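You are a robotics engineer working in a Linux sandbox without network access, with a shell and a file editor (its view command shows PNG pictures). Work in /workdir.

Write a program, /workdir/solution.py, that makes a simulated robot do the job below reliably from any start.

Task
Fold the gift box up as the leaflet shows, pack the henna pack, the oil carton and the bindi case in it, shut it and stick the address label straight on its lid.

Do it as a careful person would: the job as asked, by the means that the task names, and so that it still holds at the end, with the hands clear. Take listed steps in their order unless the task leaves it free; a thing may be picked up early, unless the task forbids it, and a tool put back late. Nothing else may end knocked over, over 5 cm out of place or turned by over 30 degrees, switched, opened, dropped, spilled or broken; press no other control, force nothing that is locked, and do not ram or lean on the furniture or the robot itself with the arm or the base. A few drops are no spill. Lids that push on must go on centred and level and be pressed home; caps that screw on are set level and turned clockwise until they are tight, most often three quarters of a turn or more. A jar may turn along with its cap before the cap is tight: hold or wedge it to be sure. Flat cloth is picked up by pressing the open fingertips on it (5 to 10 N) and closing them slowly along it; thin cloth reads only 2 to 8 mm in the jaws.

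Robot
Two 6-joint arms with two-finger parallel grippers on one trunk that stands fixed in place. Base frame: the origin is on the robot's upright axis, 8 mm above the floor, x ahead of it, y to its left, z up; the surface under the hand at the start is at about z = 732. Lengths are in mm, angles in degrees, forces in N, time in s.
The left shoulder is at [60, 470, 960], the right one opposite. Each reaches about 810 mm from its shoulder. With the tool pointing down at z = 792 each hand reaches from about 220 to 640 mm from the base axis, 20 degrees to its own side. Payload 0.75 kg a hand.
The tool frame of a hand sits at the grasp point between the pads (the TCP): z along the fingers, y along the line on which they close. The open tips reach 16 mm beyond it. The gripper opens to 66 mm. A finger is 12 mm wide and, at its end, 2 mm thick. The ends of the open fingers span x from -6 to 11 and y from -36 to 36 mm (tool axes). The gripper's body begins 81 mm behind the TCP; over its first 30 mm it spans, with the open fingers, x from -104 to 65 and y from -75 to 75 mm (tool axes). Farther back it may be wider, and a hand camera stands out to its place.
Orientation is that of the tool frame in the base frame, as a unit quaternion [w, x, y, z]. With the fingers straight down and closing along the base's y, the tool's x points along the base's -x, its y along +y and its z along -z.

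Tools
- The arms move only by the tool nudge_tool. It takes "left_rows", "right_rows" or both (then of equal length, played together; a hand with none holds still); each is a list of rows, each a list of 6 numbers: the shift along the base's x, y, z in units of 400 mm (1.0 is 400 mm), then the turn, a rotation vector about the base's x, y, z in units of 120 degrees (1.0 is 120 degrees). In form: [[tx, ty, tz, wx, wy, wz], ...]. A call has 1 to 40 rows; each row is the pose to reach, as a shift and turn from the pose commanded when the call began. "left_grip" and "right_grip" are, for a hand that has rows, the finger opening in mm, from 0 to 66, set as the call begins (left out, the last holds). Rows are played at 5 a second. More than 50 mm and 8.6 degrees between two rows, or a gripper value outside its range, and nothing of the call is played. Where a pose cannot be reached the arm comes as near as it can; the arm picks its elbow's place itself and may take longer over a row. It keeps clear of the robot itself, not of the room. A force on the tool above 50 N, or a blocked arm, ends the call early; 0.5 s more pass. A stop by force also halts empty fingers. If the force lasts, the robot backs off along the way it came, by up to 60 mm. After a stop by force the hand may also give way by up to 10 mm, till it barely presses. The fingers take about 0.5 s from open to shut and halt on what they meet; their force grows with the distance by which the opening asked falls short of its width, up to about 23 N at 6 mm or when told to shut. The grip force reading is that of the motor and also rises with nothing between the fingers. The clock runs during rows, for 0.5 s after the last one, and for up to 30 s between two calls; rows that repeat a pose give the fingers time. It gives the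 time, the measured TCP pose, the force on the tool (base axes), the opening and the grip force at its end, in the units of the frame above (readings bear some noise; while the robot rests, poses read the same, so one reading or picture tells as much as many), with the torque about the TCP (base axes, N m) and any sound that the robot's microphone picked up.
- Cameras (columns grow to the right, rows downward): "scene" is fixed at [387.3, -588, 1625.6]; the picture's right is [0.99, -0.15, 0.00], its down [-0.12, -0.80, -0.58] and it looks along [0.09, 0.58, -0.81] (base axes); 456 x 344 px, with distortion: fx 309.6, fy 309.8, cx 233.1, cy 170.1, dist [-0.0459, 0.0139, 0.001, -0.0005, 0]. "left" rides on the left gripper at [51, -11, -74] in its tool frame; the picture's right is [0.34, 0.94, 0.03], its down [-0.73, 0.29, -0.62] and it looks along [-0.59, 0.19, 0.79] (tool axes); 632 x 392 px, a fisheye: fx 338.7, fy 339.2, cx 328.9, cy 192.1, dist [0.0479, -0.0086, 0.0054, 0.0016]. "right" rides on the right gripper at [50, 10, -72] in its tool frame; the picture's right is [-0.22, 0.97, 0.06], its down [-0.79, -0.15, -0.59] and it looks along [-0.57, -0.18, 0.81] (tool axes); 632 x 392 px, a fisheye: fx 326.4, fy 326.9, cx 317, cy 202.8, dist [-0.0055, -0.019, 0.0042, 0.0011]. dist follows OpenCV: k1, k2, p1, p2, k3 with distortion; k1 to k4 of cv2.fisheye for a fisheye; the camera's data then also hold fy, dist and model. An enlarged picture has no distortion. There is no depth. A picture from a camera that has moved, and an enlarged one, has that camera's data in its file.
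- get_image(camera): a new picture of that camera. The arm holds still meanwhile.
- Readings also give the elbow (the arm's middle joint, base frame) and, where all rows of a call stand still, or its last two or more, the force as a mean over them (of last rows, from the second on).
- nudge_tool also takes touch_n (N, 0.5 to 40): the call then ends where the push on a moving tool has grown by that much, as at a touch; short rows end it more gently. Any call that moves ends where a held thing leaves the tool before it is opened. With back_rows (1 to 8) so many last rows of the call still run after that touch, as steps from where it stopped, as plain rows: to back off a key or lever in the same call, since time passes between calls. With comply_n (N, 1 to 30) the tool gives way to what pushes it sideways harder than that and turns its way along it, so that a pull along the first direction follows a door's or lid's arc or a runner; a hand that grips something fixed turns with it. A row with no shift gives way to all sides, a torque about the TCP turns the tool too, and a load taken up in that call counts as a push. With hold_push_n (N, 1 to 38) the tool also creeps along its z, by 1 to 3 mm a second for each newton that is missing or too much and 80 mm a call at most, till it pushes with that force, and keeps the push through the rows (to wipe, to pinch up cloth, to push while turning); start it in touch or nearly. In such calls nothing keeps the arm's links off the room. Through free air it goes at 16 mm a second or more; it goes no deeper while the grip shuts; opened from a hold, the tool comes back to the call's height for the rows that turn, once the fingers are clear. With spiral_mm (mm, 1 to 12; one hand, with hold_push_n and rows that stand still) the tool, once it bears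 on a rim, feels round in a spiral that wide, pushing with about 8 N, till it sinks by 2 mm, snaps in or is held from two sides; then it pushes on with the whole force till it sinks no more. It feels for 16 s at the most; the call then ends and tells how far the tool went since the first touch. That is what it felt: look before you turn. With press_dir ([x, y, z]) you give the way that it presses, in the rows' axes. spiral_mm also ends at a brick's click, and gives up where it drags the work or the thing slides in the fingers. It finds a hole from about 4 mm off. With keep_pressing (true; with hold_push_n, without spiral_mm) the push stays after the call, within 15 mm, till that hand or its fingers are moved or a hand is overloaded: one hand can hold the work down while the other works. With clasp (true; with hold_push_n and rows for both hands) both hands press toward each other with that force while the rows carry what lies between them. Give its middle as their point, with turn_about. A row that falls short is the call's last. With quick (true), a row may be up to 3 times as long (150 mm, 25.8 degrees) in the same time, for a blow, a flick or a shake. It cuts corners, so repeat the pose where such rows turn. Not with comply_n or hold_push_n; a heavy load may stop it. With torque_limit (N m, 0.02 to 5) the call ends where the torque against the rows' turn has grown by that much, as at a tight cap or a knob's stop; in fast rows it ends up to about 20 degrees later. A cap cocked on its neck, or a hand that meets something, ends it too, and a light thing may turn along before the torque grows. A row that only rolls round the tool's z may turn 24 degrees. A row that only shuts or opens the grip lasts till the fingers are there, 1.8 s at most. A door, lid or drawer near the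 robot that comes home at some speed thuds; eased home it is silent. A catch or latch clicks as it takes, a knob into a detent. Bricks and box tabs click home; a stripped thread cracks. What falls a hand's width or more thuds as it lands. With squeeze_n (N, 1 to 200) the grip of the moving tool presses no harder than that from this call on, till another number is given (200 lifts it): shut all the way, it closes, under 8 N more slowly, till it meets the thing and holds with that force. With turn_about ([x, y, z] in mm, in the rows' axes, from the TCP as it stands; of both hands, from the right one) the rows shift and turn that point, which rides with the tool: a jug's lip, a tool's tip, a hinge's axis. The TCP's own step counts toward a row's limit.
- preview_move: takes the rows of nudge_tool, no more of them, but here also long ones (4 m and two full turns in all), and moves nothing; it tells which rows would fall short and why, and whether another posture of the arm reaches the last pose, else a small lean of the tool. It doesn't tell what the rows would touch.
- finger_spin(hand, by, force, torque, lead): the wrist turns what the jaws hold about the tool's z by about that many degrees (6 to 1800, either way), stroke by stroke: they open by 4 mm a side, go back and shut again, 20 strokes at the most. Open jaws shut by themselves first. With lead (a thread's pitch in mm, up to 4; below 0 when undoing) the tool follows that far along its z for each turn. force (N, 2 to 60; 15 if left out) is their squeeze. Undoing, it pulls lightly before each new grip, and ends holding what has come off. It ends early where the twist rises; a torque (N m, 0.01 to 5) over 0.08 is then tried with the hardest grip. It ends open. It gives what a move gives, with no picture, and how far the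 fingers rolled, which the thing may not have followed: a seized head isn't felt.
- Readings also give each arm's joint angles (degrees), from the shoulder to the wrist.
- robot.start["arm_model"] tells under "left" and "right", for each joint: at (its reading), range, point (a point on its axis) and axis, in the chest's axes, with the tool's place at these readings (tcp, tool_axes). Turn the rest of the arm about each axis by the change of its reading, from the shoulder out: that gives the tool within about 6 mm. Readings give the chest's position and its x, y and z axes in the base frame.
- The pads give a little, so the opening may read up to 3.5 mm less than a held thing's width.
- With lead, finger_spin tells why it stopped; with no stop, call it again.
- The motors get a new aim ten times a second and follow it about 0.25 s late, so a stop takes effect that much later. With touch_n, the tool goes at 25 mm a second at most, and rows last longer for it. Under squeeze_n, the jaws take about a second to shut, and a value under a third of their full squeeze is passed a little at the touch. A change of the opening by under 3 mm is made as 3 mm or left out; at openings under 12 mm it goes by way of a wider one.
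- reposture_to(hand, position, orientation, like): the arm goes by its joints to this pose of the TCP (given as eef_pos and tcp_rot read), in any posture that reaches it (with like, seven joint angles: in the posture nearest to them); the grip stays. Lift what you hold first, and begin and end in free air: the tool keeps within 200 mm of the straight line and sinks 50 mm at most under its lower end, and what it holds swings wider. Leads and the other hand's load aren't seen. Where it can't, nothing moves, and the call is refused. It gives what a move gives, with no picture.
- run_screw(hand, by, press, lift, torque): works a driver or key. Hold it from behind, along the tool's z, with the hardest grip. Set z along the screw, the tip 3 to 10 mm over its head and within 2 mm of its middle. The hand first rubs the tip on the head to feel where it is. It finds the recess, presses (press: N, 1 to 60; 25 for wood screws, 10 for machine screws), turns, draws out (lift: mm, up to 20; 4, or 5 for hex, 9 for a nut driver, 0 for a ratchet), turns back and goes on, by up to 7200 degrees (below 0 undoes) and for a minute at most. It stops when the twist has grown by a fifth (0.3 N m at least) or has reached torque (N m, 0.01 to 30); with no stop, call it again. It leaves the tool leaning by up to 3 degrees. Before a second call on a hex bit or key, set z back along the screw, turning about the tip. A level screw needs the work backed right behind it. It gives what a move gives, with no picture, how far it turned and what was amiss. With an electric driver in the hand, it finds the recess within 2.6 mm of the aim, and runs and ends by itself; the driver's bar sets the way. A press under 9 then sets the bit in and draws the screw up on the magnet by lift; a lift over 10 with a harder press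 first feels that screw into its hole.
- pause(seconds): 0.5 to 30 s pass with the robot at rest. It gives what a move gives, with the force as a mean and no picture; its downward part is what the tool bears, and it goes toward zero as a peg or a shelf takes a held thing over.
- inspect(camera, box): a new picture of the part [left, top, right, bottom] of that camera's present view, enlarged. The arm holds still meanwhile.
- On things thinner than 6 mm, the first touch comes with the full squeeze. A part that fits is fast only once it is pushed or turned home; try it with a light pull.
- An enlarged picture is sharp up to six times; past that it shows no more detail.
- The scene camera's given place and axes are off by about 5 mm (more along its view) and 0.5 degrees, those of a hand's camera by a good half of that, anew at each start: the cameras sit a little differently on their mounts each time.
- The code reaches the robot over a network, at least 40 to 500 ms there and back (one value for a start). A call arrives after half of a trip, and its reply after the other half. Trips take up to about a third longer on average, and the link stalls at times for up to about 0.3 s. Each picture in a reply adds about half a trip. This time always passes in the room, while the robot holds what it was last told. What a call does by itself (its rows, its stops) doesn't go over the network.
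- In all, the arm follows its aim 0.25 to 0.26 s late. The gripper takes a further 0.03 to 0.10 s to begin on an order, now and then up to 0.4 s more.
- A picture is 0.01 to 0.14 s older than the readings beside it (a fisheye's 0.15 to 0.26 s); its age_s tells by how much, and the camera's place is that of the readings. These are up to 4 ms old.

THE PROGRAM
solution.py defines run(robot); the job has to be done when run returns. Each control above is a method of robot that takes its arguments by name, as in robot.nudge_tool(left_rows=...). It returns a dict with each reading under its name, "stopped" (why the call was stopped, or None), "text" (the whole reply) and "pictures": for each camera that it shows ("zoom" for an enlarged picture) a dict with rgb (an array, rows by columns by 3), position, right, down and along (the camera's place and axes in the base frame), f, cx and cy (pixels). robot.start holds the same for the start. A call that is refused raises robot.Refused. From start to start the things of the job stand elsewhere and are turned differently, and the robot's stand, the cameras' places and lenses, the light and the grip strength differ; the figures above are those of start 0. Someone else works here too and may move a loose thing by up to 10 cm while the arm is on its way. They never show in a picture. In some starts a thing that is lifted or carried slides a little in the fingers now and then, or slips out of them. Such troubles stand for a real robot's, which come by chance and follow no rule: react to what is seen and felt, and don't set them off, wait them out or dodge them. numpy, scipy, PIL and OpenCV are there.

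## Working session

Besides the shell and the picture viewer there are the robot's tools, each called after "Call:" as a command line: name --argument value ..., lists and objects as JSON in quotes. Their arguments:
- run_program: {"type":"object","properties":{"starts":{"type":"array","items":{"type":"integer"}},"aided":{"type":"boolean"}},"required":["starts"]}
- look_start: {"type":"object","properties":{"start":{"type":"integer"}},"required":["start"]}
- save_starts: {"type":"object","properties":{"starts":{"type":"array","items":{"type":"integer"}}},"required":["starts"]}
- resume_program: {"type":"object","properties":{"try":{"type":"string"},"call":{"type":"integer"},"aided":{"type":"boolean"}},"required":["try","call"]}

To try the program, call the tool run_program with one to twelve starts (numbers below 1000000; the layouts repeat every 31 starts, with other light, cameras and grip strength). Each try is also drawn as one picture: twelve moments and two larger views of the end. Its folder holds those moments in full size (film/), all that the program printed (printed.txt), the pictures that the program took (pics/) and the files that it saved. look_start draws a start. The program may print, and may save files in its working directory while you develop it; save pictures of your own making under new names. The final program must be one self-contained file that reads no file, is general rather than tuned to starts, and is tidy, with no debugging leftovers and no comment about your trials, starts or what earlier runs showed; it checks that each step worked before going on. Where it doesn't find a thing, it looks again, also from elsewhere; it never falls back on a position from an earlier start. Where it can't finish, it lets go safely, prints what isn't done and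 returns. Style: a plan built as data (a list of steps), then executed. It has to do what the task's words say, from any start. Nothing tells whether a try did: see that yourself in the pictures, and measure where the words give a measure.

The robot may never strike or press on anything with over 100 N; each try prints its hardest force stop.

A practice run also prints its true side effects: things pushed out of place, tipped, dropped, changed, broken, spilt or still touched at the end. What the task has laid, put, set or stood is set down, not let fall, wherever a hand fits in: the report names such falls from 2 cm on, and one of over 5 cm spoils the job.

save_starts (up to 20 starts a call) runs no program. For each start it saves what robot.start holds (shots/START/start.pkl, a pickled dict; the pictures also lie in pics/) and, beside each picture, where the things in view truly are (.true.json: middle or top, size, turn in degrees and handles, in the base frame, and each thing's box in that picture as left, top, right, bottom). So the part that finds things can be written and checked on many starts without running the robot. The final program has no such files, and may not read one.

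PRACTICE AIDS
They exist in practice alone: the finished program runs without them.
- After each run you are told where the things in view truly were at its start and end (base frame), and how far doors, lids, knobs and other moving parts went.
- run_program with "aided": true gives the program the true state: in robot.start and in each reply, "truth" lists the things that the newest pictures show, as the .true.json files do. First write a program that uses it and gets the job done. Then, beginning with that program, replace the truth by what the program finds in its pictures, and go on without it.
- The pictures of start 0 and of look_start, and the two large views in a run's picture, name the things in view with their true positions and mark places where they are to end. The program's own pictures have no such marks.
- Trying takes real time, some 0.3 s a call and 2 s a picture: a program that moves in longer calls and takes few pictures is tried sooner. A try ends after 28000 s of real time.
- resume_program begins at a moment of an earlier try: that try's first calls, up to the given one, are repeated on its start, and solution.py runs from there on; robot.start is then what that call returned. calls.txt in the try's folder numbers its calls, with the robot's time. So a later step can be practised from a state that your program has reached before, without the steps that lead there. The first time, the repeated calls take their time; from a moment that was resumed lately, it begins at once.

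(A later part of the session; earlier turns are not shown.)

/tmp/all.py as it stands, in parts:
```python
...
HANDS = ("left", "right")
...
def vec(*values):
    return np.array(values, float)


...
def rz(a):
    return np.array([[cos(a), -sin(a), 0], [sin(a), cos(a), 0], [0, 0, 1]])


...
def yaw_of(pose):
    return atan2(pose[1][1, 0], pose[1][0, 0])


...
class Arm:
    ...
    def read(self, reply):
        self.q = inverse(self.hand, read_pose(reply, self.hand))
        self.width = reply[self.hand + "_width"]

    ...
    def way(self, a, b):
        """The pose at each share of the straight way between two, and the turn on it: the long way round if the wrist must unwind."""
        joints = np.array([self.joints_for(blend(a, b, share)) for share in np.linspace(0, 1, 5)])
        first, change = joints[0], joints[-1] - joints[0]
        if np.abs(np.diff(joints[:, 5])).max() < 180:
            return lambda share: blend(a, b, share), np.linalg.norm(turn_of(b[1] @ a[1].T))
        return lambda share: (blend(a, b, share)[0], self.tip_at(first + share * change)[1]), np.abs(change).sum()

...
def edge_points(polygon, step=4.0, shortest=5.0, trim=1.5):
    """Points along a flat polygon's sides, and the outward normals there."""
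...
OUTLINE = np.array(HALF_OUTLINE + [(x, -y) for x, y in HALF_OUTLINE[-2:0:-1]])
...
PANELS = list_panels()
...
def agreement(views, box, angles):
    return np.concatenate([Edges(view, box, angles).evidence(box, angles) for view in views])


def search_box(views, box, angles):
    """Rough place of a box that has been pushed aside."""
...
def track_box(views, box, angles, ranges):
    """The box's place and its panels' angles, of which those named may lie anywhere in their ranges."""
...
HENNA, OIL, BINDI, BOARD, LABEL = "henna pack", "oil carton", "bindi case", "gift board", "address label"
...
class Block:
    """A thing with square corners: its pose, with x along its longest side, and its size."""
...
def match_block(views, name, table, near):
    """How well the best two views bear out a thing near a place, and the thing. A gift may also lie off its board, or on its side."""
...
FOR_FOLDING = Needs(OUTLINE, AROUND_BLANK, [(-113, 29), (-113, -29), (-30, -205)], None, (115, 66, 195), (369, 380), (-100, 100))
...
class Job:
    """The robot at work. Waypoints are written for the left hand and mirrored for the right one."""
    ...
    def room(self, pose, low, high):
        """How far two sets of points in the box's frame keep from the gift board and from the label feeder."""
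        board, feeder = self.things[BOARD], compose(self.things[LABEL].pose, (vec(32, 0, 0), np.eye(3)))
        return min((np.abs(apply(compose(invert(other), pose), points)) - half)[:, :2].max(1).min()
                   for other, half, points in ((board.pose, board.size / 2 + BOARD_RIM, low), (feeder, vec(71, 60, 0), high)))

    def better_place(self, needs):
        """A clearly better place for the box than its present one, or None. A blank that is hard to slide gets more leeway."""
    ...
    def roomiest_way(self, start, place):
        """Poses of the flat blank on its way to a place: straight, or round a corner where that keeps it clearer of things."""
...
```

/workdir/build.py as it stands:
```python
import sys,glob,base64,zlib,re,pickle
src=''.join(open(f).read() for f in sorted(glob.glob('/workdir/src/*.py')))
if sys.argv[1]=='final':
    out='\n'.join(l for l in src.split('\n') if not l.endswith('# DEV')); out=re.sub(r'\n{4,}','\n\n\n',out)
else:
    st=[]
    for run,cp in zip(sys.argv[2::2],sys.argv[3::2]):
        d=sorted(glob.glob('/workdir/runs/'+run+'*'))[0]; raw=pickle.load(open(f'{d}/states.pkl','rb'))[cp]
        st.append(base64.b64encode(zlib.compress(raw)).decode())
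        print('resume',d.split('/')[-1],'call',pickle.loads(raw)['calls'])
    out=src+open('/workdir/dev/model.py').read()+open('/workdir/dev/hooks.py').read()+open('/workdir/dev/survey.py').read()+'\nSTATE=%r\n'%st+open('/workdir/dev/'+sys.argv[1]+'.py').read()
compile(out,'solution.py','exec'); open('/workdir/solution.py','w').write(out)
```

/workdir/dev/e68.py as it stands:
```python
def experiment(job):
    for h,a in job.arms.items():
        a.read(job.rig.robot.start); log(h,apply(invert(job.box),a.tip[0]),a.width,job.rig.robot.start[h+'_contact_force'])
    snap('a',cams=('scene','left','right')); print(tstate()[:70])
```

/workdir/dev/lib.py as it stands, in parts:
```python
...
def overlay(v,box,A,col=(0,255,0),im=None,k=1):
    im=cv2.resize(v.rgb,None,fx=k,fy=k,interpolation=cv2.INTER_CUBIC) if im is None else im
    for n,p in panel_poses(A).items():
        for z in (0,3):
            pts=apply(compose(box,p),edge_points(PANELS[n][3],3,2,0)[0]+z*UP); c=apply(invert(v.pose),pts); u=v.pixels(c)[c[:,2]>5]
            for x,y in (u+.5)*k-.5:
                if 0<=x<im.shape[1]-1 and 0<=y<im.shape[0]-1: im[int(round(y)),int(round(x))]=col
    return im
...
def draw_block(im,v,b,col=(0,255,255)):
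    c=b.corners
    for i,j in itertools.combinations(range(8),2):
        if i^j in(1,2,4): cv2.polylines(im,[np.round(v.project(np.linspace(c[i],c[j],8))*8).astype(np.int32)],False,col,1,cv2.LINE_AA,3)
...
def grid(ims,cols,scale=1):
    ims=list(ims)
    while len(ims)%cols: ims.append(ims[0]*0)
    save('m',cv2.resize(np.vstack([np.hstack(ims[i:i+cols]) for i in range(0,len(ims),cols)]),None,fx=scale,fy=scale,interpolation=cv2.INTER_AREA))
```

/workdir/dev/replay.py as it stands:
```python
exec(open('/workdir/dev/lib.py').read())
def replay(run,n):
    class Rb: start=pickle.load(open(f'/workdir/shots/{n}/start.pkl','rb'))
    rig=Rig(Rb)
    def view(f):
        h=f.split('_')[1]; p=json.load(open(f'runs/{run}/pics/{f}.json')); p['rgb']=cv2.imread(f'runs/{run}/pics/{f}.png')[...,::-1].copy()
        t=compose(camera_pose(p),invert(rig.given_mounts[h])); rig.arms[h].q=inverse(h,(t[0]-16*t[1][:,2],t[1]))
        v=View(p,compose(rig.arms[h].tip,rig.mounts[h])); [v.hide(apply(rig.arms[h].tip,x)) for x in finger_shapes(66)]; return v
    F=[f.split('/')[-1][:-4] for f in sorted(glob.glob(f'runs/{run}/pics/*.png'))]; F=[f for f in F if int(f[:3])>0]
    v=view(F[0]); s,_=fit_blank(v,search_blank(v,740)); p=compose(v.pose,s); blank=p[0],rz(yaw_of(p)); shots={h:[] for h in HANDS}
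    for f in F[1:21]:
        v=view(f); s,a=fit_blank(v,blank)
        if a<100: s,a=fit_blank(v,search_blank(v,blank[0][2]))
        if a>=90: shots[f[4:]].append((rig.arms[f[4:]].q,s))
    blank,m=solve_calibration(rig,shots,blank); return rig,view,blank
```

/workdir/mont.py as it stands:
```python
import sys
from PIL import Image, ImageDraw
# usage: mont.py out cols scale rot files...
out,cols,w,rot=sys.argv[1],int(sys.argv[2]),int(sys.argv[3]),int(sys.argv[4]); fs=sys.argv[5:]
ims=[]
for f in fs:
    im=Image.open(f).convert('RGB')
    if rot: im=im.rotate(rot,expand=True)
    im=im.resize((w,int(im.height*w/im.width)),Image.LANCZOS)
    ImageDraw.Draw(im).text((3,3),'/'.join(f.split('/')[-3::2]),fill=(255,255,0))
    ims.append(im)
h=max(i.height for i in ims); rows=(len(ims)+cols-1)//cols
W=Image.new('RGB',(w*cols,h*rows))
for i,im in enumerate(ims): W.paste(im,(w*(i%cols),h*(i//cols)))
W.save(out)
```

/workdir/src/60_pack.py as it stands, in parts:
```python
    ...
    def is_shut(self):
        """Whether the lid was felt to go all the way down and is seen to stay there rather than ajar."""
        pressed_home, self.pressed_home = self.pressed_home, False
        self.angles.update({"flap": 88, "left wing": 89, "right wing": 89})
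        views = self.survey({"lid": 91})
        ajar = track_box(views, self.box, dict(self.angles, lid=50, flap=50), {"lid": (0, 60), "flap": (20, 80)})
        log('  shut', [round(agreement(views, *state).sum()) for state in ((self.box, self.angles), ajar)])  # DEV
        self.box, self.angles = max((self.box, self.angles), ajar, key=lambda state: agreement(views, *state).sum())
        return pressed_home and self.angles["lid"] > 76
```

View /tmp/m.png

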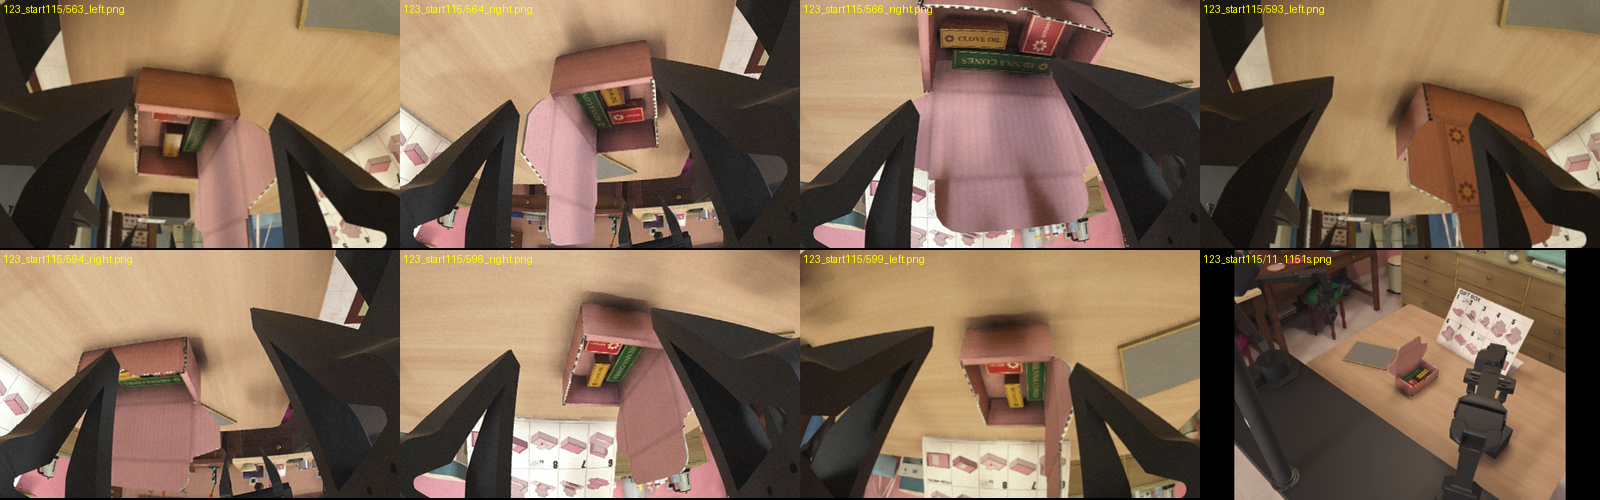

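```bash
cd /workdir && ls runs/123_start115/film/ | tr '\n' ' '; python3 - <<'EOF'
import cv2,glob
f=sorted(glob.glob('runs/123_start115/film/10_*.png'))[0]; im=cv2.imread(f); h,w=im.shape[:2]; print(w,h)
cv2.imwrite('/tmp/m.png',cv2.resize(im[int(.2*h):int(.75*h),int(.25*w):int(.85*w)],None,fx=2.2,fy=2.2,interpolation=cv2.INTER_CUBIC))
EOF
```

```text
00_0s.png 01_34s.png 02_73s.png 03_123s.png 04_183s.png 05_264s.png 06_369s.png 07_519s.png 08_680s.png 09_841s.png 10_985s.png 11_1151s.png 640 400
```

View /tmp/m.png

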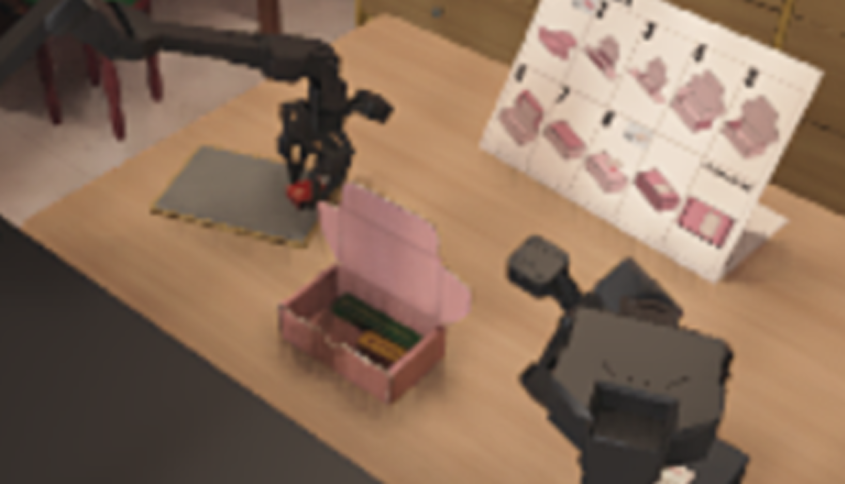

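Call:
save_starts --starts '[115,148,119,133]'

```text
shots/115: start.pkl, pics/000_scene.true.json, pics/000_right.true.json, pics/000_left.true.json
shots/148: start.pkl, pics/000_scene.true.json, pics/000_right.true.json, pics/000_left.true.json
shots/119: start.pkl, pics/000_scene.true.json, pics/000_right.true.json, pics/000_left.true.json
shots/133: start.pkl, pics/000_scene.true.json, pics/000_right.true.json, pics/000_left.true.json
```

```bash
cd /workdir && export OMP_NUM_THREADS=1 OPENBLAS_NUM_THREADS=1; cat > dev/surveys.py <<'EOF'
exec(open('/workdir/dev/replay.py').read())
import os
def surveys(run):
    F=[os.path.basename(f)[:-4] for f in sorted(glob.glob(f'runs/{run}/pics/*.png'))]
    return [F[i:i+3] for i in range(len(F)-2) if F[i].endswith('left') and int(F[i+1][:3])==int(F[i][:3])+1 and int(F[i][:3])>60]
def sv(view,box,A,names,exp,search=False):
    vs=[view(n) for n in names]
    R={n:(0,92 if n=='lid' else 110) if n in exp else (a-10,a+10) for n,a in A.items() if n in exp or (n in('front','back','lid') and A['back']>30)}
    A=dict(A,**exp); box,A=track_box(vs,search_box(vs,box,A) if search else box,A,R); e=agreement(vs,box,A); print(names[0],box[0],round(yaw_of(box),1),{n:round(A[n]) for n in R},round(e.sum()),np.count_nonzero(e)); return box,A,vs
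EOF
python3 - <<'EOF'
exec(open('/workdir/dev/surveys.py').read())
rig,view,blank=replay('123_start115',115); S=surveys('123_start115')
A=dict(dict.fromkeys(PANELS,90.),**{n:0. for n in('floor','lid','flap','left wing','right wing')}); box=(vec(375,0,blank[0][2]),np.eye(3))
for i,n in enumerate(S[-6:-1]): box,A,vs=sv(view,box,A,n,{},i==0)
grid([overlay(v,box,A) for v in vs],3,0.8)
pickle.dump((box,A,blank,{h:{k:getattr(rig.arms[h],k) for k in('offset','flex','shift')} for h in HANDS},rig.mounts),open('/tmp/s115.pkl','wb'))
print('--- 148')
rig,view,blank=replay('123_start148',148); S=surveys('123_start148'); box=blank; A=dict.fromkeys(PANELS,0.)
s,b=match_block([view(n) for n in('066_left','069_left','073_left')],BOARD,blank[0][2],vec(404,321,740)); print('board',s,b.pose[0],yaw_of(b.pose),b.size)
ims=[]
for n in S[:5]:
    box,A,vs=sv(view,box,A,n,{},True); im=vs[0].rgb.copy(); draw_block(im,vs[0],b); ims.append(im)
cv2.imwrite('/tmp/b.png',cv2.resize(np.vstack([np.hstack(ims[:2]),np.hstack(ims[2:4])]),None,fx=.8,fy=.8)[...,::-1])
EOF
```

```text
429_left [377.69  -2.21 744.67] -0.1 {'front': 91, 'back': 89, 'lid': 3} 331 385
471_left [377.58  -2.36 744.67] -0.0 {'front': 92, 'back': 89, 'lid': 3} 311 361
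513_left [374.34  -0.93 744.67] 0.0 {'front': 91, 'back': 88, 'lid': 3} 294 345
555_left [373.28  -1.2  744.67] 0.4 {'front': 91, 'back': 88, 'lid': 2} 295 350
563_left [373.42  -1.31 744.67] 0.5 {'front': 91, 'back': 88, 'lid': 2} 317 371
--- 148
  match gift board [0.71] [234.22 137.68   8.01]
board 0.7057881491649509 [408.69 316.   740.26] -85.95568879598416 [234.22 137.68   8.01]
091_left [282.01  26.25 736.25] 5.0 {} 471 515
109_left [288.1   21.43 736.25] 4.8 {} 444 478
122_left [287.02  23.   736.25] 4.6 {} 489 521
140_left [374.36 -10.94 736.25] -9.6 {} 494 533
148_left [374.45 -10.64 736.25] -9.6 {} 497 538
```

View /workdir/pics/m.png

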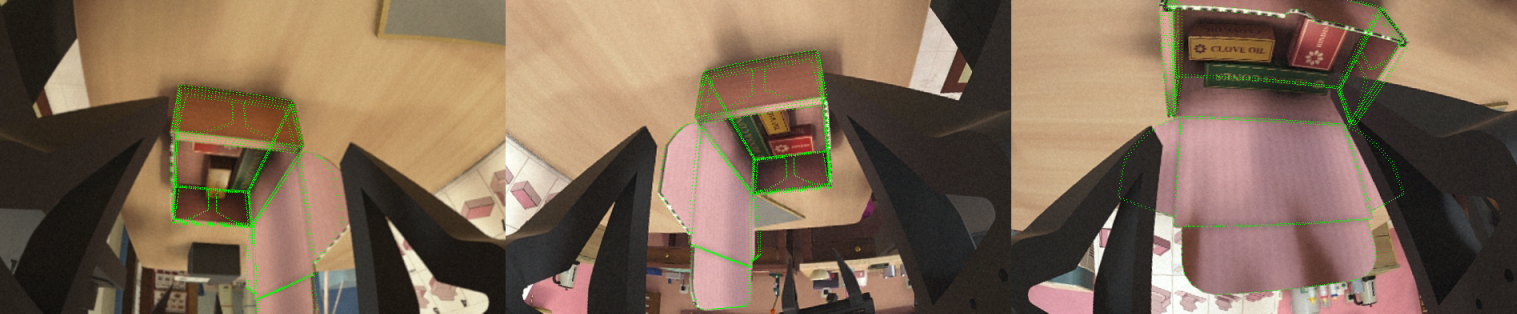

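```bash
cd /workdir && python3 - <<'EOF'
exec(open('/workdir/dev/lib.py').read())
import os
box,A,blank,arms,mounts=pickle.load(open('/tmp/s115.pkl','rb'))
st=pickle.loads(pickle.load(open('runs/118_start128/states.pkl','rb'))['s22'])
for h in HANDS: st['arms'][h].update(arms[h])
st['rig']['mounts']=mounts; st['job'].update(box=box,angles=A,first_place=blank); st['truth']={}; st['calls']=511
st['scene']=dict(pickle.load(open('shots/115/start.pkl','rb'))['pictures']['scene'],rgb=np.zeros((1,1,3)))
os.makedirs('runs/x115',exist_ok=True); pickle.dump({'s22':pickle.dumps(st)},open('runs/x115/states.pkl','wb'))
EOF
sed -i 's/print(tstate()\[:70\])/print(tstate())/' dev/e68.py; python3 build.py e68 x115 s22
```

```text
resume x115 call 511
```

Call:
resume_program --try "123_start115" --call 518 --aided true

```text
start 115: the program ran to its end; ended at 1050 s after 3 calls; force stops 0; side effects: bk box left dust is still touched; picture: runs/125_start115/film.png
truly, at the start (base frame, mm): gift box middle [338.0, -18.0, 745.0], turned -87.0 degrees; henna pack middle [448.0, 392.0, 761.0], turned -153.0 degrees; gift box inside top [342.0, -17.0, 747.0], turned -87.0 degrees; oil carton middle [503.0, 326.0, 763.0], turned 128.0 degrees; bindi case middle [537.0, 249.0, 761.0], turned -19.0 degrees; address label middle [366.0, -395.0, 819.0], turned -92.0 degrees; gift box right outer wall middle [344.0, -132.0, 745.0], turned to -0.0 degrees (shut 90.0, open 0.0); gift box right wall top middle [345.0, -162.0, 745.0], turned to -0.0 degrees (shut 90.0, open 0.0); gift box right front ear middle [267.0, -128.0, 745.0], turned to -0.0 degrees (shut 90.0, open 0.0); gift box right inner wall middle [346.0, -191.0, 745.0], turned to -0.0 degrees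 (shut 90.0, open 0.0); gift box right back ear middle [420.0, -121.0, 745.0], turned to 0.0 degrees (shut 90.0, open 0.0); gift box left inner wall middle [330.0, 156.0, 745.0], turned to -0.0 degrees (shut 90.0, open 0.0); gift box left wall top middle [331.0, 127.0, 745.0], turned to -0.0 degrees (shut 90.0, open 0.0); gift box front wall middle [261.0, -21.0, 745.0], turned to 0.0 degrees (shut 90.0, open 0.0); gift box left back ear middle [410.0, 93.0, 745.0], turned to 0.0 degrees (shut 90.0, open 0.0); gift box back wall middle [416.0, -14.0, 745.0], turned to -0.0 degrees (shut 90.0, open 0.0)
truly, at the end (base frame, mm): gift box middle [383.0, -3.0, 746.0], turned -79.0 degrees; henna pack middle [416.0, 7.0, 756.0], turned -79.0 degrees; gift box inside top [386.0, -2.0, 747.0], turned -79.0 degrees; oil carton middle [390.0, -40.0, 758.0], turned 103.0 degrees; bindi case middle [367.0, 31.0, 755.0], turned -169.0 degrees; address label middle [366.0, -395.0, 819.0], turned -92.0 degrees; gift box left lid wing middle [419.0, 102.0, 849.0], turned to -9.8 degrees (shut 90.0, open 0.0); gift box right lid wing middle [451.0, -87.0, 849.0], turned to -0.2 degrees (shut 90.0, open 0.0); gift box right wall top middle [398.0, -86.0, 799.0], turned to 92.9 degrees (shut 90.0, open 0.0); gift box left wall top middle [367.0, 81.0, 799.0], turned to 80.4 degrees (shut 90.0, open 0.0); gift box right outer wall middle [399.0, -90.0, 772.0], turned to 89.5 degrees (shut 90.0, open 0.0); gift box right inner wall middle [397.0, -83.0, 773.0], turned to 86.3 degrees (shut 90.0, open 0.0); gift box lid middle [433.0, 7.0, 849.0], turned to 1.0 degrees (shut 90.0, open 0.0); gift box left outer wall middle [366.0, 84.0, 772.0], turned to 89.5 degrees (shut 90.0, open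 0.0); gift box left inner wall middle [367.0, 77.0, 774.0], turned to 98.8 degrees (shut 90.0, open 0.0); gift box tuck flap middle [432.0, 7.0, 921.0], turned to -0.0 degrees (shut 90.0, open 0.0)
truly, parts that move: gift box right outer wall turns from 90 (shut) to 0 (open) degrees: -0 at the start, -0.8 to 91.4 on the way, 89.5 at the end; gift box right wall top turns from 90 (shut) to 0 (open) degrees: -0 at the start, -0.1 to 98.7 on the way, 92.9 at the end; gift box right front ear turns from 90 (shut) to 0 (open) degrees: -0 at the start, -5.9 to 154.6 on the way, 89.4 at the end; gift box right inner wall turns from 90 (shut) to 0 (open) degrees: -0 at the start, -0.1 to 110.8 on the way, 86.3 at the end; gift box right back ear turns from 90 (shut) to 0 (open) degrees: 0 at the start, -1 to 155.4 on the way, 89.4 at the end; gift box left inner wall turns from 90 (shut) to 0 (open) degrees: -0 at the start, -0 to 111.8 on the way, 98.8 at the end; gift box left wall top turns from 90 (shut) to 0 (open) degrees: -0 at the start, -0.5 to 98.4 on the way, 80.4 at the end; gift box front wall turns from 90 (shut) to 0 (open) degrees: 0 at the start, 0 to 137.5 on the way, 89.9 at the end
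box[383, -3, 746] y11 t0 lid=1 Lbe=89 Lo=90 Lt=80 Lw=-10 Rbe=89 Ro=90 Rt=93 Ri=86
```

```bash
cd /workdir && head -2 runs/124_start115/log.txt; python3 mont.py /tmp/m.png 3 500 0 runs/124_start115/s0*.png
```

```text
head: cannot open 'runs/124_start115/log.txt' for reading: No such file or directory
Traceback (most recent call last):
  File "/workdir/mont.py", line 7, in <module>
    im=Image.open(f).convert('RGB')
       ~~~~~~~~~~^^^
FileNotFoundError: [Errno 2] No such file or directory: 'runs/124_start115/s0*.png'
```

View /tmp/m.png

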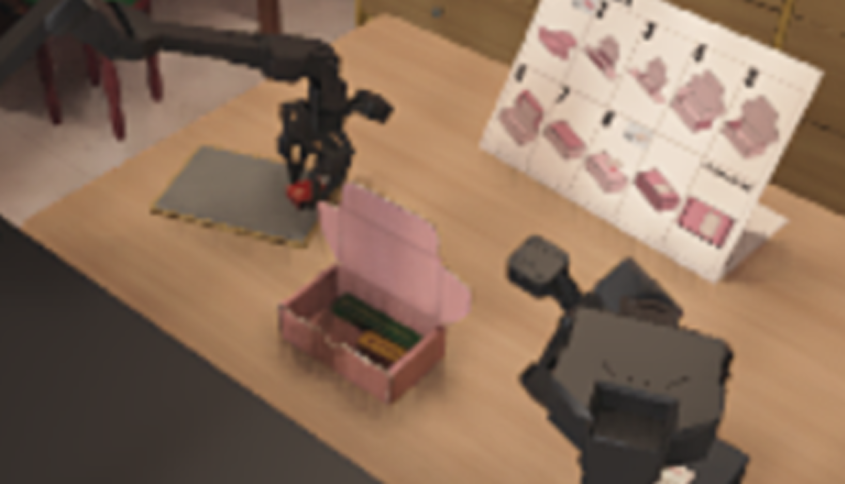

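```bash
cd /workdir; head -2 runs/125_start115/log.txt; for d in runs/{087,090,095,101,109,118}_start*; do awk -v d=${d#runs/} '/^####/{s=$0} /^#[0-9].*[LR]w=-([5-9]|[1-9][0-9])/{print d, s, "::", substr($0,1,190); n++; if(n>=1) exit}' $d/log.txt; done; python3 - <<'EOF'
import glob,re
W=[]
for f in sorted(glob.glob('runs/09[05]_*/log.txt')+glob.glob('runs/109_*/log.txt')):
    t=open(f).read()
    for title in("bend the lid's wings","bend the tuck flap"):
        if title in t:
            s=t.split(title)[1].split('####')[0]; W.append((title[-4:],[int(w) for w in re.findall(r' w(\d+) ',s) if int(w)<10][:2]))
import collections; print(collections.Counter((a,tuple(b)) for a,b in W))
EOF
grep -n "width" src/56_fold.py src/65_label.py | cut -c1-170
```

```text
left [ 49.48 106.25 115.54] 1.8 [0.0, 0.1, 0.3]
right [  50.8  -105.86  117.61] 0.0 [-0.8, -0.7, 1.6]
087_start31 #### 6 raise the back wall :: #176 L [-55 56 134] e[4.7 -0.5 3.8] F[5 -4 0] w66 R [-9 -64 11] e[-3.8 0.6 -1.8] F[-2 -0 32] w25 | B=110 Rw=-24 
087_start35 #### 6 raise the back wall :: #219 L [-9 64 11] e[-3.4 0.3 -1.7] F[-1 -1 31] w25 R [-55 -54 135] e[3.1 -0.3 2.6] F[7 4 -0] w66 | B=111 Lw=-24 
087_start36 #### 6 raise the back wall :: #152 L [-9 64 11] e[-2.9 -0.7 -1.3] F[-2 -1 29] w25 R [-55 -57 132] e[4.4 0.8 3.1] F[7 3 -2] w66 | B=112 Lw=-26 
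087_start37 #### 6 raise the back wall :: #133 L [-9 64 11] e[-3.4 -0.6 -1.5] F[-2 0 30] w25 R [-55 -54 136] e[7.3 -0.2 2.7] F[6 3 1] w66 | box[370,-19,736] y-6 B=109 Lw=-17 
087_start38 #### 6 raise the back wall :: #153 L [-55 56 135] e[5.7 -0.3 3.3] F[4 -4 -1] w66 R [-9 -64 11] e[-1.9 -0.4 -1.3] F[-2 0 32] w25 | y7 B=109 Rw=-18 
087_start40 #### 6 raise the back wall :: #158 L [-55 56 138] e[3.8 -0.5 4.6] F[7 -4 -1] w66 R [-9 -64 11] e[-1.6 -0 -2.5] F[-1 2 30] w25 | y-3 B=110 Rw=-22 
087_start41 #### 6 raise the back wall :: #133 L [-9 64 11] e[-2.5 -1.1 -1 ] F[-3 -1 32] w25 R [-55 -53 134] e[4.4 0.7 2.8] F[5 5 2] w66 | box[363,-13,746] y-9 B=109 Lw=-14 
087_start42 #### 6 raise the back wall :: #136 L [-9 64 11] e[-2.7 -1.7 -0.2] F[-1 -1 30] w25 R [-55 -52 137] e[6.2 -0.1 2.3] F[8 5 -2] w66 | B=110 Lw=-26 
087_start46 #### 6 raise the back wall :: #153 L [-9 64 11] e[-4 0.7 -3.1] F[-2 -3 30] w25 R [-55 -53 135] e[3.1 -0.5 2.2] F[8 2 -1] w66 | box[368,-76,739] B=111 Lw=-25 
087_start47 #### 6 raise the back wall :: #154 L [-9 64 11] e[-4 -0.6 -1.6] F[-1 -2 31] w25 R [-55 -53 134] e[2.7 1.3 1.7] F[7 4 -2] w66 | box[365,-77,746] y7 B=112 Lw=-25 
087_start48 #### 6 raise the back wall :: #158 L [-55 55 136] e[3.2 -0.8 0.6] F[6 -3 1] w66 R [-9 -64 11] e[-3.7 1.4 0.5] F[-1 1 32] w25 | y-3 B=111 Rw=-24 
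090_start40 #### 6 raise the back wall :: #158 L [-55 56 138] e[3.4 0.1 3.8] F[7 -4 -0] w66 R [-9 -64 11] e[-2.5 0.1 -2.3] F[-3 -1 33] w25 | box[370,54,750] F=81 B=110 Rw=-22 
090_start43 #### 6 raise the back wall :: #135 L [-9 64 11] e[-3.4 -0.4 -0.7] F[-2 -1 33] w25 R [-55 -48 136] e[3.9 0.9 3.1] F[6 5 -0] w66 | box[369,-20,744] y-2 B=109 Lw=-20 
090_start45 #### 6 raise the back wall :: #158 L [-55 55 136] e[3 -1.5 1.3] F[7 -5 -3] w66 R [-9 -64 11] e[-2.1 1.4 -0.2] F[-3 1 31] w25 | B=111 Rw=-23 
090_start46 #### 6 raise the back wall :: #153 L [-9 64 11] e[-2.8 -0.1 -1.7] F[-2 -1 32] w25 R [-55 -53 135] e[3.9 -0.4 3.4] F[6 2 0] w66 | box[364,-72,739] y5 B=109 Lw=-24 
090_start49 #### 6 raise the back wall :: #132 L [-55 57 135] e[2.6 -1.5 1.7] F[5 -5 -1] w66 R [-9 -64 11] e[-4.2 0.2 -2.6] F[-2 -0 30] w25 | box[360,23,740] y1 B=111 Rw=-17 
090_start50 #### 6 raise the back wall :: #133 L [-9 64 11] e[-4.2 -2.2 -0.5] F[-2 0 33] w25 R [-55 -52 138] e[4 0.2 0.4] F[9 7 -2] w66 | B=111 Lw=-24 
090_start62 #### 6 raise the back wall :: #158 L [-55 55 134] e[4.9 0.1 3.1] F[7 -5 -2] w66 R [-9 -64 11] e[-3.5 0.8 -1.6] F[-1 2 32] w25 | B=110 Rw=-25 
090_start63 #### 6 raise the back wall :: #133 L [-9 64 11] e[-3.3 -1.7 -0.8] F[-4 -1 34] w25 R [-55 -51 136] e[4.9 1.5 5.6] F[5 4 2] w66 | box[388,-31,745] y-10 B=107 Lw=-14 
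090_start64 #### 6 raise the back wall :: #134 L [-9 64 11] e[-1.9 -0 -1.6] F[-2 -2 30] w26 R [-55 -52 137] e[3.8 0.6 3.6] F[5 4 0] w66 | box[374,-40,734] y-5 B=108 Lw=-15 
090_start75 #### 6 raise the back wall :: #133 L [-9 64 11] e[-2.8 -1.1 -2 ] F[-1 -0 30] w26 R [-55 -56 135] e[2.3 1.3 3.2] F[6 4 -1] w66 | box[385,-97,750] y-8 B=110 Lw=-16 
095_start39 #### 6 raise the back wall :: #156 L [-55 57 136] e[4.5 0.6 2.9] F[7 -6 -1] w66 R [-9 -64 11] e[-2.6 0.4 -0.7] F[-2 1 32] w25 | B=110 Rw=-20 
095_start45 #### 6 raise the back wall :: #234 L [-55 57 136] e[4.4 0.6 2.1] F[5 -3 -1] w66 R [-9 -64 11] e[-1.1 1.8 -0.5] F[-1 1 31] w25 | B=109 Rw=-23 
095_start66 #### 6 raise the back wall :: #157 L [-9 64 11] e[-3.5 -0.7 -2.2] F[-2 1 32] w25 R [-55 -57 136] e[3.7 0.5 2.5] F[6 4 -0] w66 | box[367,-82,733] y-3 B=110 Lw=-21 
095_start67 #### 6 raise the back wall :: #183 L [-9 64 11] e[-3.5 -0.7 -0.7] F[-3 -0 31] w25 R [-55 -57 136] e[2.3 -0.1 0.7] F[7 5 -2] w66 | y2 B=112 Lw=-26 
095_start68 #### 6 raise the back wall :: #182 L [-9 64 11] e[-1.4 -1.9 -1.4] F[-1 -1 29] w25 R [-55 -57 136] e[4.6 0.5 2.8] F[8 7 -2] w66 | B=110 Lw=-24 
095_start69 #### 6 raise the back wall :: #139 L [-55 57 136] e[4.6 -1.1 2.3] F[7 -6 -1] w66 R [-9 -64 11] e[-2.3 1.3 -1.1] F[-3 0 31] w25 | box[380,31,738] B=110 Rw=-20 
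095_start70 #### 6 raise the back wall :: #139 L [-55 57 136] e[7.2 -0 1.7] F[6 -5 -1] w66 R [-9 -64 11] e[-2.6 2.4 -0.4] F[-3 1 35] w25 | B=110 Rw=-21 
095_start71 #### 6 raise the back wall :: #139 L [-55 57 136] e[2.3 -1 3.8] F[6 -4 0] w66 R [-9 -64 11] e[-2.8 0.8 -2.1] F[-2 1 31] w25 | box[374,47,750] y-2 B=109 Rw=-15 
095_start72 #### 6 raise the back wall :: #160 L [-9 64 11] e[-1.1 -0.7 -1 ] F[0 -0 32] w25 R [-55 -57 136] e[4.9 0.9 2 ] F[5 6 -0] w66 | box[365,-20,746] B=110 Lw=-22 
095_start73 #### 6 raise the back wall :: #141 L [-9 64 11] e[-4.3 -0.9 -0.3] F[-4 1 33] w25 R [-55 -57 136] e[3 2.4 3.2] F[6 5 -0] w66 | box[371,-39,741] y-2 B=108 Lw=-15 
095_start74 #### 6 raise the back wall :: #139 L [-9 64 11] e[-1.4 -0.1 -0.2] F[-1 -0 32] w25 R [-55 -57 136] e[4.7 0.5 2.7] F[7 5 -1] w66 | y-1 B=110 Lw=-23 
095_start76 #### 6 raise the back wall :: #162 L [-55 57 136] e[4.2 0.4 1.9] F[6 -3 1] w66 R [-9 -64 11] e[-1.1 -0.7 -1.4] F[-4 -1 32] w25 | box[378,38,750] B=110 Rw=-20 
101_start20 #### 6 raise the back wall :: #139 L [-9 64 11] e[-1.8 -1.9 0.5] F[-1 -1 33] w26 R [-55 -57 136] e[4.6 0.6 3.1] F[6 4 1] w66 | box[374,-43,744] B=109 Lw=-19 
101_start27 #### 6 raise the back wall :: #139 L [-9 64 11] e[-2.5 -1 -0.7] F[-2 -0 31] w26 R [-55 -57 136] e[1.9 2.2 4.6] F[6 3 -0] w66 | box[369,-97,740] y-2 F=80 B=107 Lw=-14 
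109_start29 #### 6 raise the back wall :: #181 L [-55 57 136] e[5 3 3.6] F[7 -2 1] w66 R [-9 -64 11] e[-2.4 0.3 -2.8] F[-2 -1 30] w26 | box[386,55,742] y1 B=108 Rw=-16 
109_start51 #### 6 raise the back wall :: #187 L [-9 64 11] e[-1.7 -0.8 0.7] F[-1 0 32] w25 R [-55 -57 136] e[5.2 1.4 2.7] F[6 3 -0] w66 | box[373,-40,744] B=108 Lw=-20 
109_start52 #### 6 raise the back wall :: #139 L [-9 64 11] e[-2.5 -0 -1.6] F[-0 -2 31] w25 R [-55 -57 136] e[3.1 0.9 3.3] F[6 4 -0] w66 | box[374,-57,736] y0 B=109 Lw=-16 
109_start53 #### 6 raise the back wall :: #142 L [-9 64 11] e[-3.3 -2.3 0.1] F[-1 -1 32] w25 R [-55 -57 136] e[5.7 -2.9 3.6] F[6 1 1] w66 | y2 B=108 Lw=-18 
109_start54 #### 6 raise the back wall :: #139 L [-9 64 11] e[-3.3 -0.5 -1.5] F[-3 -1 32] w25 R [-55 -57 136] e[2.8 1.3 2.6] F[6 5 -1] w66 | box[369,-43,747] y1 B=110 Lw=-19 
109_start55 #### 6 raise the back wall :: #139 L [-9 64 11] e[-2.7 -1.2 -0.6] F[-5 0 32] w25 R [-55 -57 136] e[3.5 1.1 3.9] F[5 5 1] w66 | box[377,-16,737] y-7 B=109 Lw=-18 
109_start56 #### 6 raise the back wall :: #160 L [-55 57 136] e[5 -2.5 2.5] F[6 -4 0] w66 R [-9 -64 11] e[-3.3 1.6 0.9] F[-4 -2 34] w25 | box[394,52,737] B=108 Rw=-16 
109_start57 #### 6 raise the back wall :: #160 L [-55 57 136] e[3.9 0.2 2.8] F[5 -4 -0] w66 R [-9 -64 11] e[-2.5 0.2 -1.9] F[-4 -1 35] w25 | B=110 Rw=-19 
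109_start58 #### 6 raise the back wall :: #183 L [-9 64 11] e[-2.4 -0 -0.9] F[-2 -0 31] w25 R [-55 -57 136] e[4.9 -1.4 3.5] F[6 2 1] w66 | box[371,-92,740] y0 B=109 Lw=-19 
109_start59 #### 6 raise the back wall :: #160 L [-55 57 136] e[5.3 -0.6 2.4] F[7 -4 -1] w66 R [-9 -64 11] e[-2.3 0.4 -1.1] F[-3 1 30] w25 | B=110 lid=14 Rw=-18 
109_start60 #### 6 raise the back wall :: #182 L [-55 57 136] e[5.3 2.2 2.1] F[6 -2 1] w66 R [-9 -64 11] e[-3.1 -1.7 -3.4] F[-1 -0 30] w25 | B=109 Rw=-18 
109_start61 #### 6 raise the back wall :: #139 L [-9 64 11] e[-2.6 -0.1 -1.2] F[-4 1 32] w25 R [-55 -57 136] e[4.9 -0.8 3.5] F[6 3 1] w66 | B=106 Lw=-17 
118_start117 #### 6 raise the back wall :: #139 L [-9 64 11] e[-2.1 -1.1 -0.4] F[-2 -1 32] w26 R [-55 -57 136] e[3.6 0.3 2.6] F[4 2 0] w66 | box[372,-7,737] y-8 B=109 Lw=-16 
118_start128 #### 6 raise the back wall :: #161 L [-9 64 11] e[-2.4 0.8 -2.2] F[-0 -2 31] w26 R [-55 -57 136] e[3.2 2.9 5.5] F[5 2 2] w66 | box[360,-82,733] y-4 B=105 Lw=-14 
Counter({('ings', (2, 2)): 33, ('flap', (0, 0)): 33})
src/56_fold.py:144:        for width in sweep(62, last, 11)[1:]:
src/56_fold.py:145:            self.move("left", [at((1.5, 89, 49), r, flank, -18 * UP)], 25, grip=width, dwell=1)
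src/56_fold.py:249:        for width, z, out in ((42, 32, 9), (36, 24, 6)):
src/56_fold.py:250:            self.move(hand, [at((-3, 90.5, z), attitude(14, out, -180), (0, -width / 2, 0), -2 * UP)], 25, grip=width)
src/56_fold.py:262:        for lean, width in ((max(-6, inward), 30), (max(-8, inward), 26), (inward, 26)):
src/56_fold.py:263:            self.move(hand, [at((-3, 91, 11.5), attitude(14, lean, -180), (0, -width / 2, 0))], 25, grip=width, dwell=1)
src/56_fold.py:265:            if self.arms[hand].width < 10.5:
src/65_label.py:5:    def hook(point, lean, width=66, angle=0):
src/65_label.py:8:        return at(point, attitude(lean, 0, -90), (2, -width / 2, -depth))
src/65_label.py:41:        for width, dwell in ((44, 0), (22, 0), (0, 4)):
src/65_label.py:42:            self.move("right", [self.hook(hinge.behind(58, 21.5, 0), lean, width, 58)], 55, width, dwell, edge)
```

View /tmp/b.png

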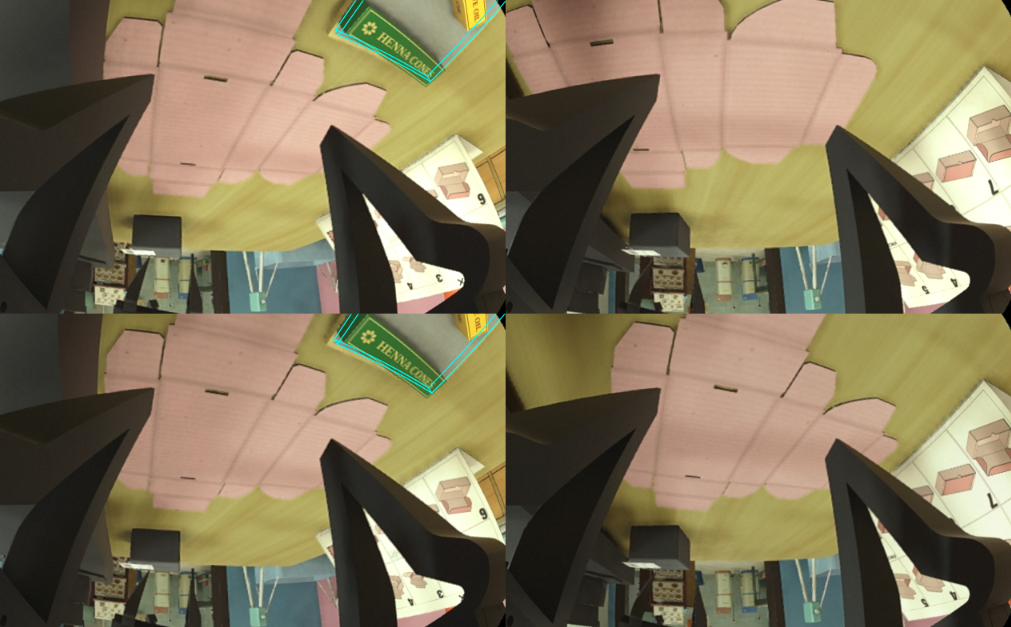

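```bash
cd /workdir && export OMP_NUM_THREADS=1 OPENBLAS_NUM_THREADS=1; cat > /tmp/w.py <<'EOF'
exec(open('/workdir/dev/surveys.py').read())
rig,view,blank=replay('123_start148',148); S=surveys('123_start148')
s,b=match_block([view(n) for n in('066_left','069_left','073_left')],BOARD,blank[0][2],vec(404,321,740))
st=pickle.loads(pickle.load(open('runs/118_start117/states.pkl','rb'))['s3'])
job=Job.__new__(Job); job.__dict__.update(st['job']); job.things={n:Block(*x) for n,x in job.things.items()}; job.things[BOARD]=b; job.first_place=blank
job.box=(vec(287,23,736.25),rz(4.6)); p=job.better_place(FOR_FOLDING); way=job.roomiest_way(job.box,p); rim=edge_points(OUTLINE,8)[0]
print('room',[round(job.room(w,rim,rim)) for w in [job.box]+way],'corner',way[3][0],yaw_of(way[3]))
ims=[]
for n in('148_left','143_right'): v=view(n); im=v.rgb.copy(); draw_block(im,v,b); ims.append(im)
grid(ims,2,0.8)
EOF
python3 /tmp/w.py; ./V 109_start51 22 22 170; grep -n "def raise_back" -A32 src/56_fold.py
```

```text
  match gift board [0.71] [234.22 137.68   8.01]
  place [369.   -20.   736.25] -4 cost 23 now 215
room [20, 21, 23, 25, 26, 18, 16, 11, 7] corner [287.   -34.   736.25] 4.6000000000000005
#### 22 bend the lid's wings
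  place [375.     0.   740.75] 0 cost 0 now 0
#569 L [20 150 180] e[-0.3 1 -2 ] F[-5 2 -2] w66 R [20 -150 180] e[-0.4 0 -2.3] F[-4 -3 -0] w66 |  
#570 L [52 123 166] e[0.4 0.1 -1.9] F[-5 3 -1] w40 |  
#571 L [53 105 119] e[0.6 1.3 -2.1] F[-0 1 1] w40 |  
#572 L [53 105 119] e[1.2 -0.4 -1.7] F[-0 0 2] w2 | box[374,-1,744] 
#573 R [52 -123 166] e[0.2 -0.2 0.5] F[-3 -3 -1] w40 |  
#574 R [53 -105 119] e[-0.2 0.5 1.1] F[1 -0 2] w40 |  
#575 R [53 -105 119] e[-0.5 0.6 -0.3] F[-1 -2 3] w2 |  
#576 L [30 61 119] e[-1.7 0.4 -1.7] F[-5 6 -0] w2 | box[373,-1,744] Lw=125 
#578 L [30 94 119] e[-0.3 0.1 -1.4] F[4 -6 -2] w2 | box[374,-1,744] Lw=54 
#579 R [30 -61 119] e[-0.4 0.5 0.3] F[-5 -6 2] w2 | box[375,2,744] y-1 Lw=55 Rw=125 
#581 R [30 -94 119] e[-0.2 2.3 -0 ] F[3 5 -1] w2 | box[375,3,744] lid=1 Rw=52 
#582 L [26 84 119] e[1.9 2.1 -1.7] F[-2 6 1] w2 | box[375,2,744] Lw=77 
#583 L [26 84 119] e[2 2.5 -1.7] F[-1 1 -1] w20 | Lw=74 
#584 L [52 123 166] e[-0.8 -0.3 -0.8] F[-4 3 -0] w20 |  
#585 R [26 -84 119] e[2.6 -1.6 0.2] F[-2 -5 1] w2 | box[377,-2,744] Rw=75 
#586 R [26 -84 119] e[2.5 -1.9 0.1] F[-1 -2 1] w20 | lid=2 Rw=74 
#587 R [52 -123 166] e[0.4 -0.2 0.1] F[-4 -3 -2] w20 |  
#588 L [30 160 170] e[0.9 -0.6 1.2] F[4 -3 -1] w20 R [30 -160 170] e[3.1 1.8 0 ] F[4 3 -0] w20 |  
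  seen [379.  -1.] -1.3 err [-0.4  0.7] -0.7 Lw 75/74 Rw 73/74
== checkpoint s23 call 596 t 1510 cpu 64 box[377, -2, 744] y-1 t0 F=90? B=89? lid=2? Lfe=89 Lbe=89? Lo=90 Lt=90 Li=89 Lw=74 Rfe=89 Rbe=89? Ro=90 Rt=90 Ri=89 Rw=74
66:    def raise_back(self):
67-        """Start the back wall's crease by tipping the floor up against it; then wrap a pad round the flap's side edge and lift."""
68-        hand, hinge, inward = self.near, Hinge((51.6, 72, CARD / 2), (1, 0, 0)), vec(0, -1, 0)
69-        pad, radius = (2, 33, -13), 163
70-
71-        def wrapped(angle, wrap_angle, slant):
72-            along, onward = hinge.along(min(angle, 90)), hinge.onward(min(angle, 90))
73-            y = -inward * cos(wrap_angle) - onward * sin(wrap_angle)
74-            z = -along * cos(slant) - (onward * cos(wrap_angle) - inward * sin(wrap_angle)) * sin(slant)
75-            return np.column_stack([np.cross(y, z), y, z])
76-
77-        def spot(a):
78-            wrap_angle, slant, preload = (np.interp(a, (7, 30, 60, 75, 90, 118), values) for values in
79-                                          ((14, 25, 42, 58, 75, 80), (113, 90, 58, 46, 36, 34), (5, 4, 3, 2, 2, 1.5)))
80-            return at(hinge.behind(a, radius), wrapped(a, wrap_angle, slant), pad, preload * inward + 1.3 * hinge.onward(a))
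81-
82-        self.pin(OTHER[hand], 70, 58, 0, 48, force=28)
83-        hold = self.take_wall(hand, 35, 20)
84-        self.tip_up(hand, hold, sweep(5, 35, 5), 70)
85-        self.wait(1.5)
86-        self.tip_up(hand, hold, sweep(30, 0, 5), 70)
87-        self.pin(OTHER[hand], -9, 70, 26, 52, force=34)
88-        self.free_wall(hand)
89-        self.move(hand, [at(spot(7)[0] - 8 * inward + z * UP, spot(7)[1]) for z in (70, 25)], 150, grip=66)
90-        self.move(hand, [at(spot(7)[0] - 8 * inward, spot(7)[1])], 60)
91-        self.move(hand, [spot(7)], 25)
92-        self.move(hand, [spot(a) for a in sweep(15, 118, 8)], 80)
93-        self.wait(8)
94-        hinge, r = Hinge((51.6, 58, CARD / 2), (1, 0, 0)), attitude(0, 32, -90)
95-        self.move(hand, [at(hinge.behind(a, 156), r, (10, 33, 0)) for a in sweep(110, 48)]
96-                  + [at(hinge.behind(48, 156) + (0, 100, 0), r, (10, 33, 0))], 120)
97-
98-    def crease_back(self):
```

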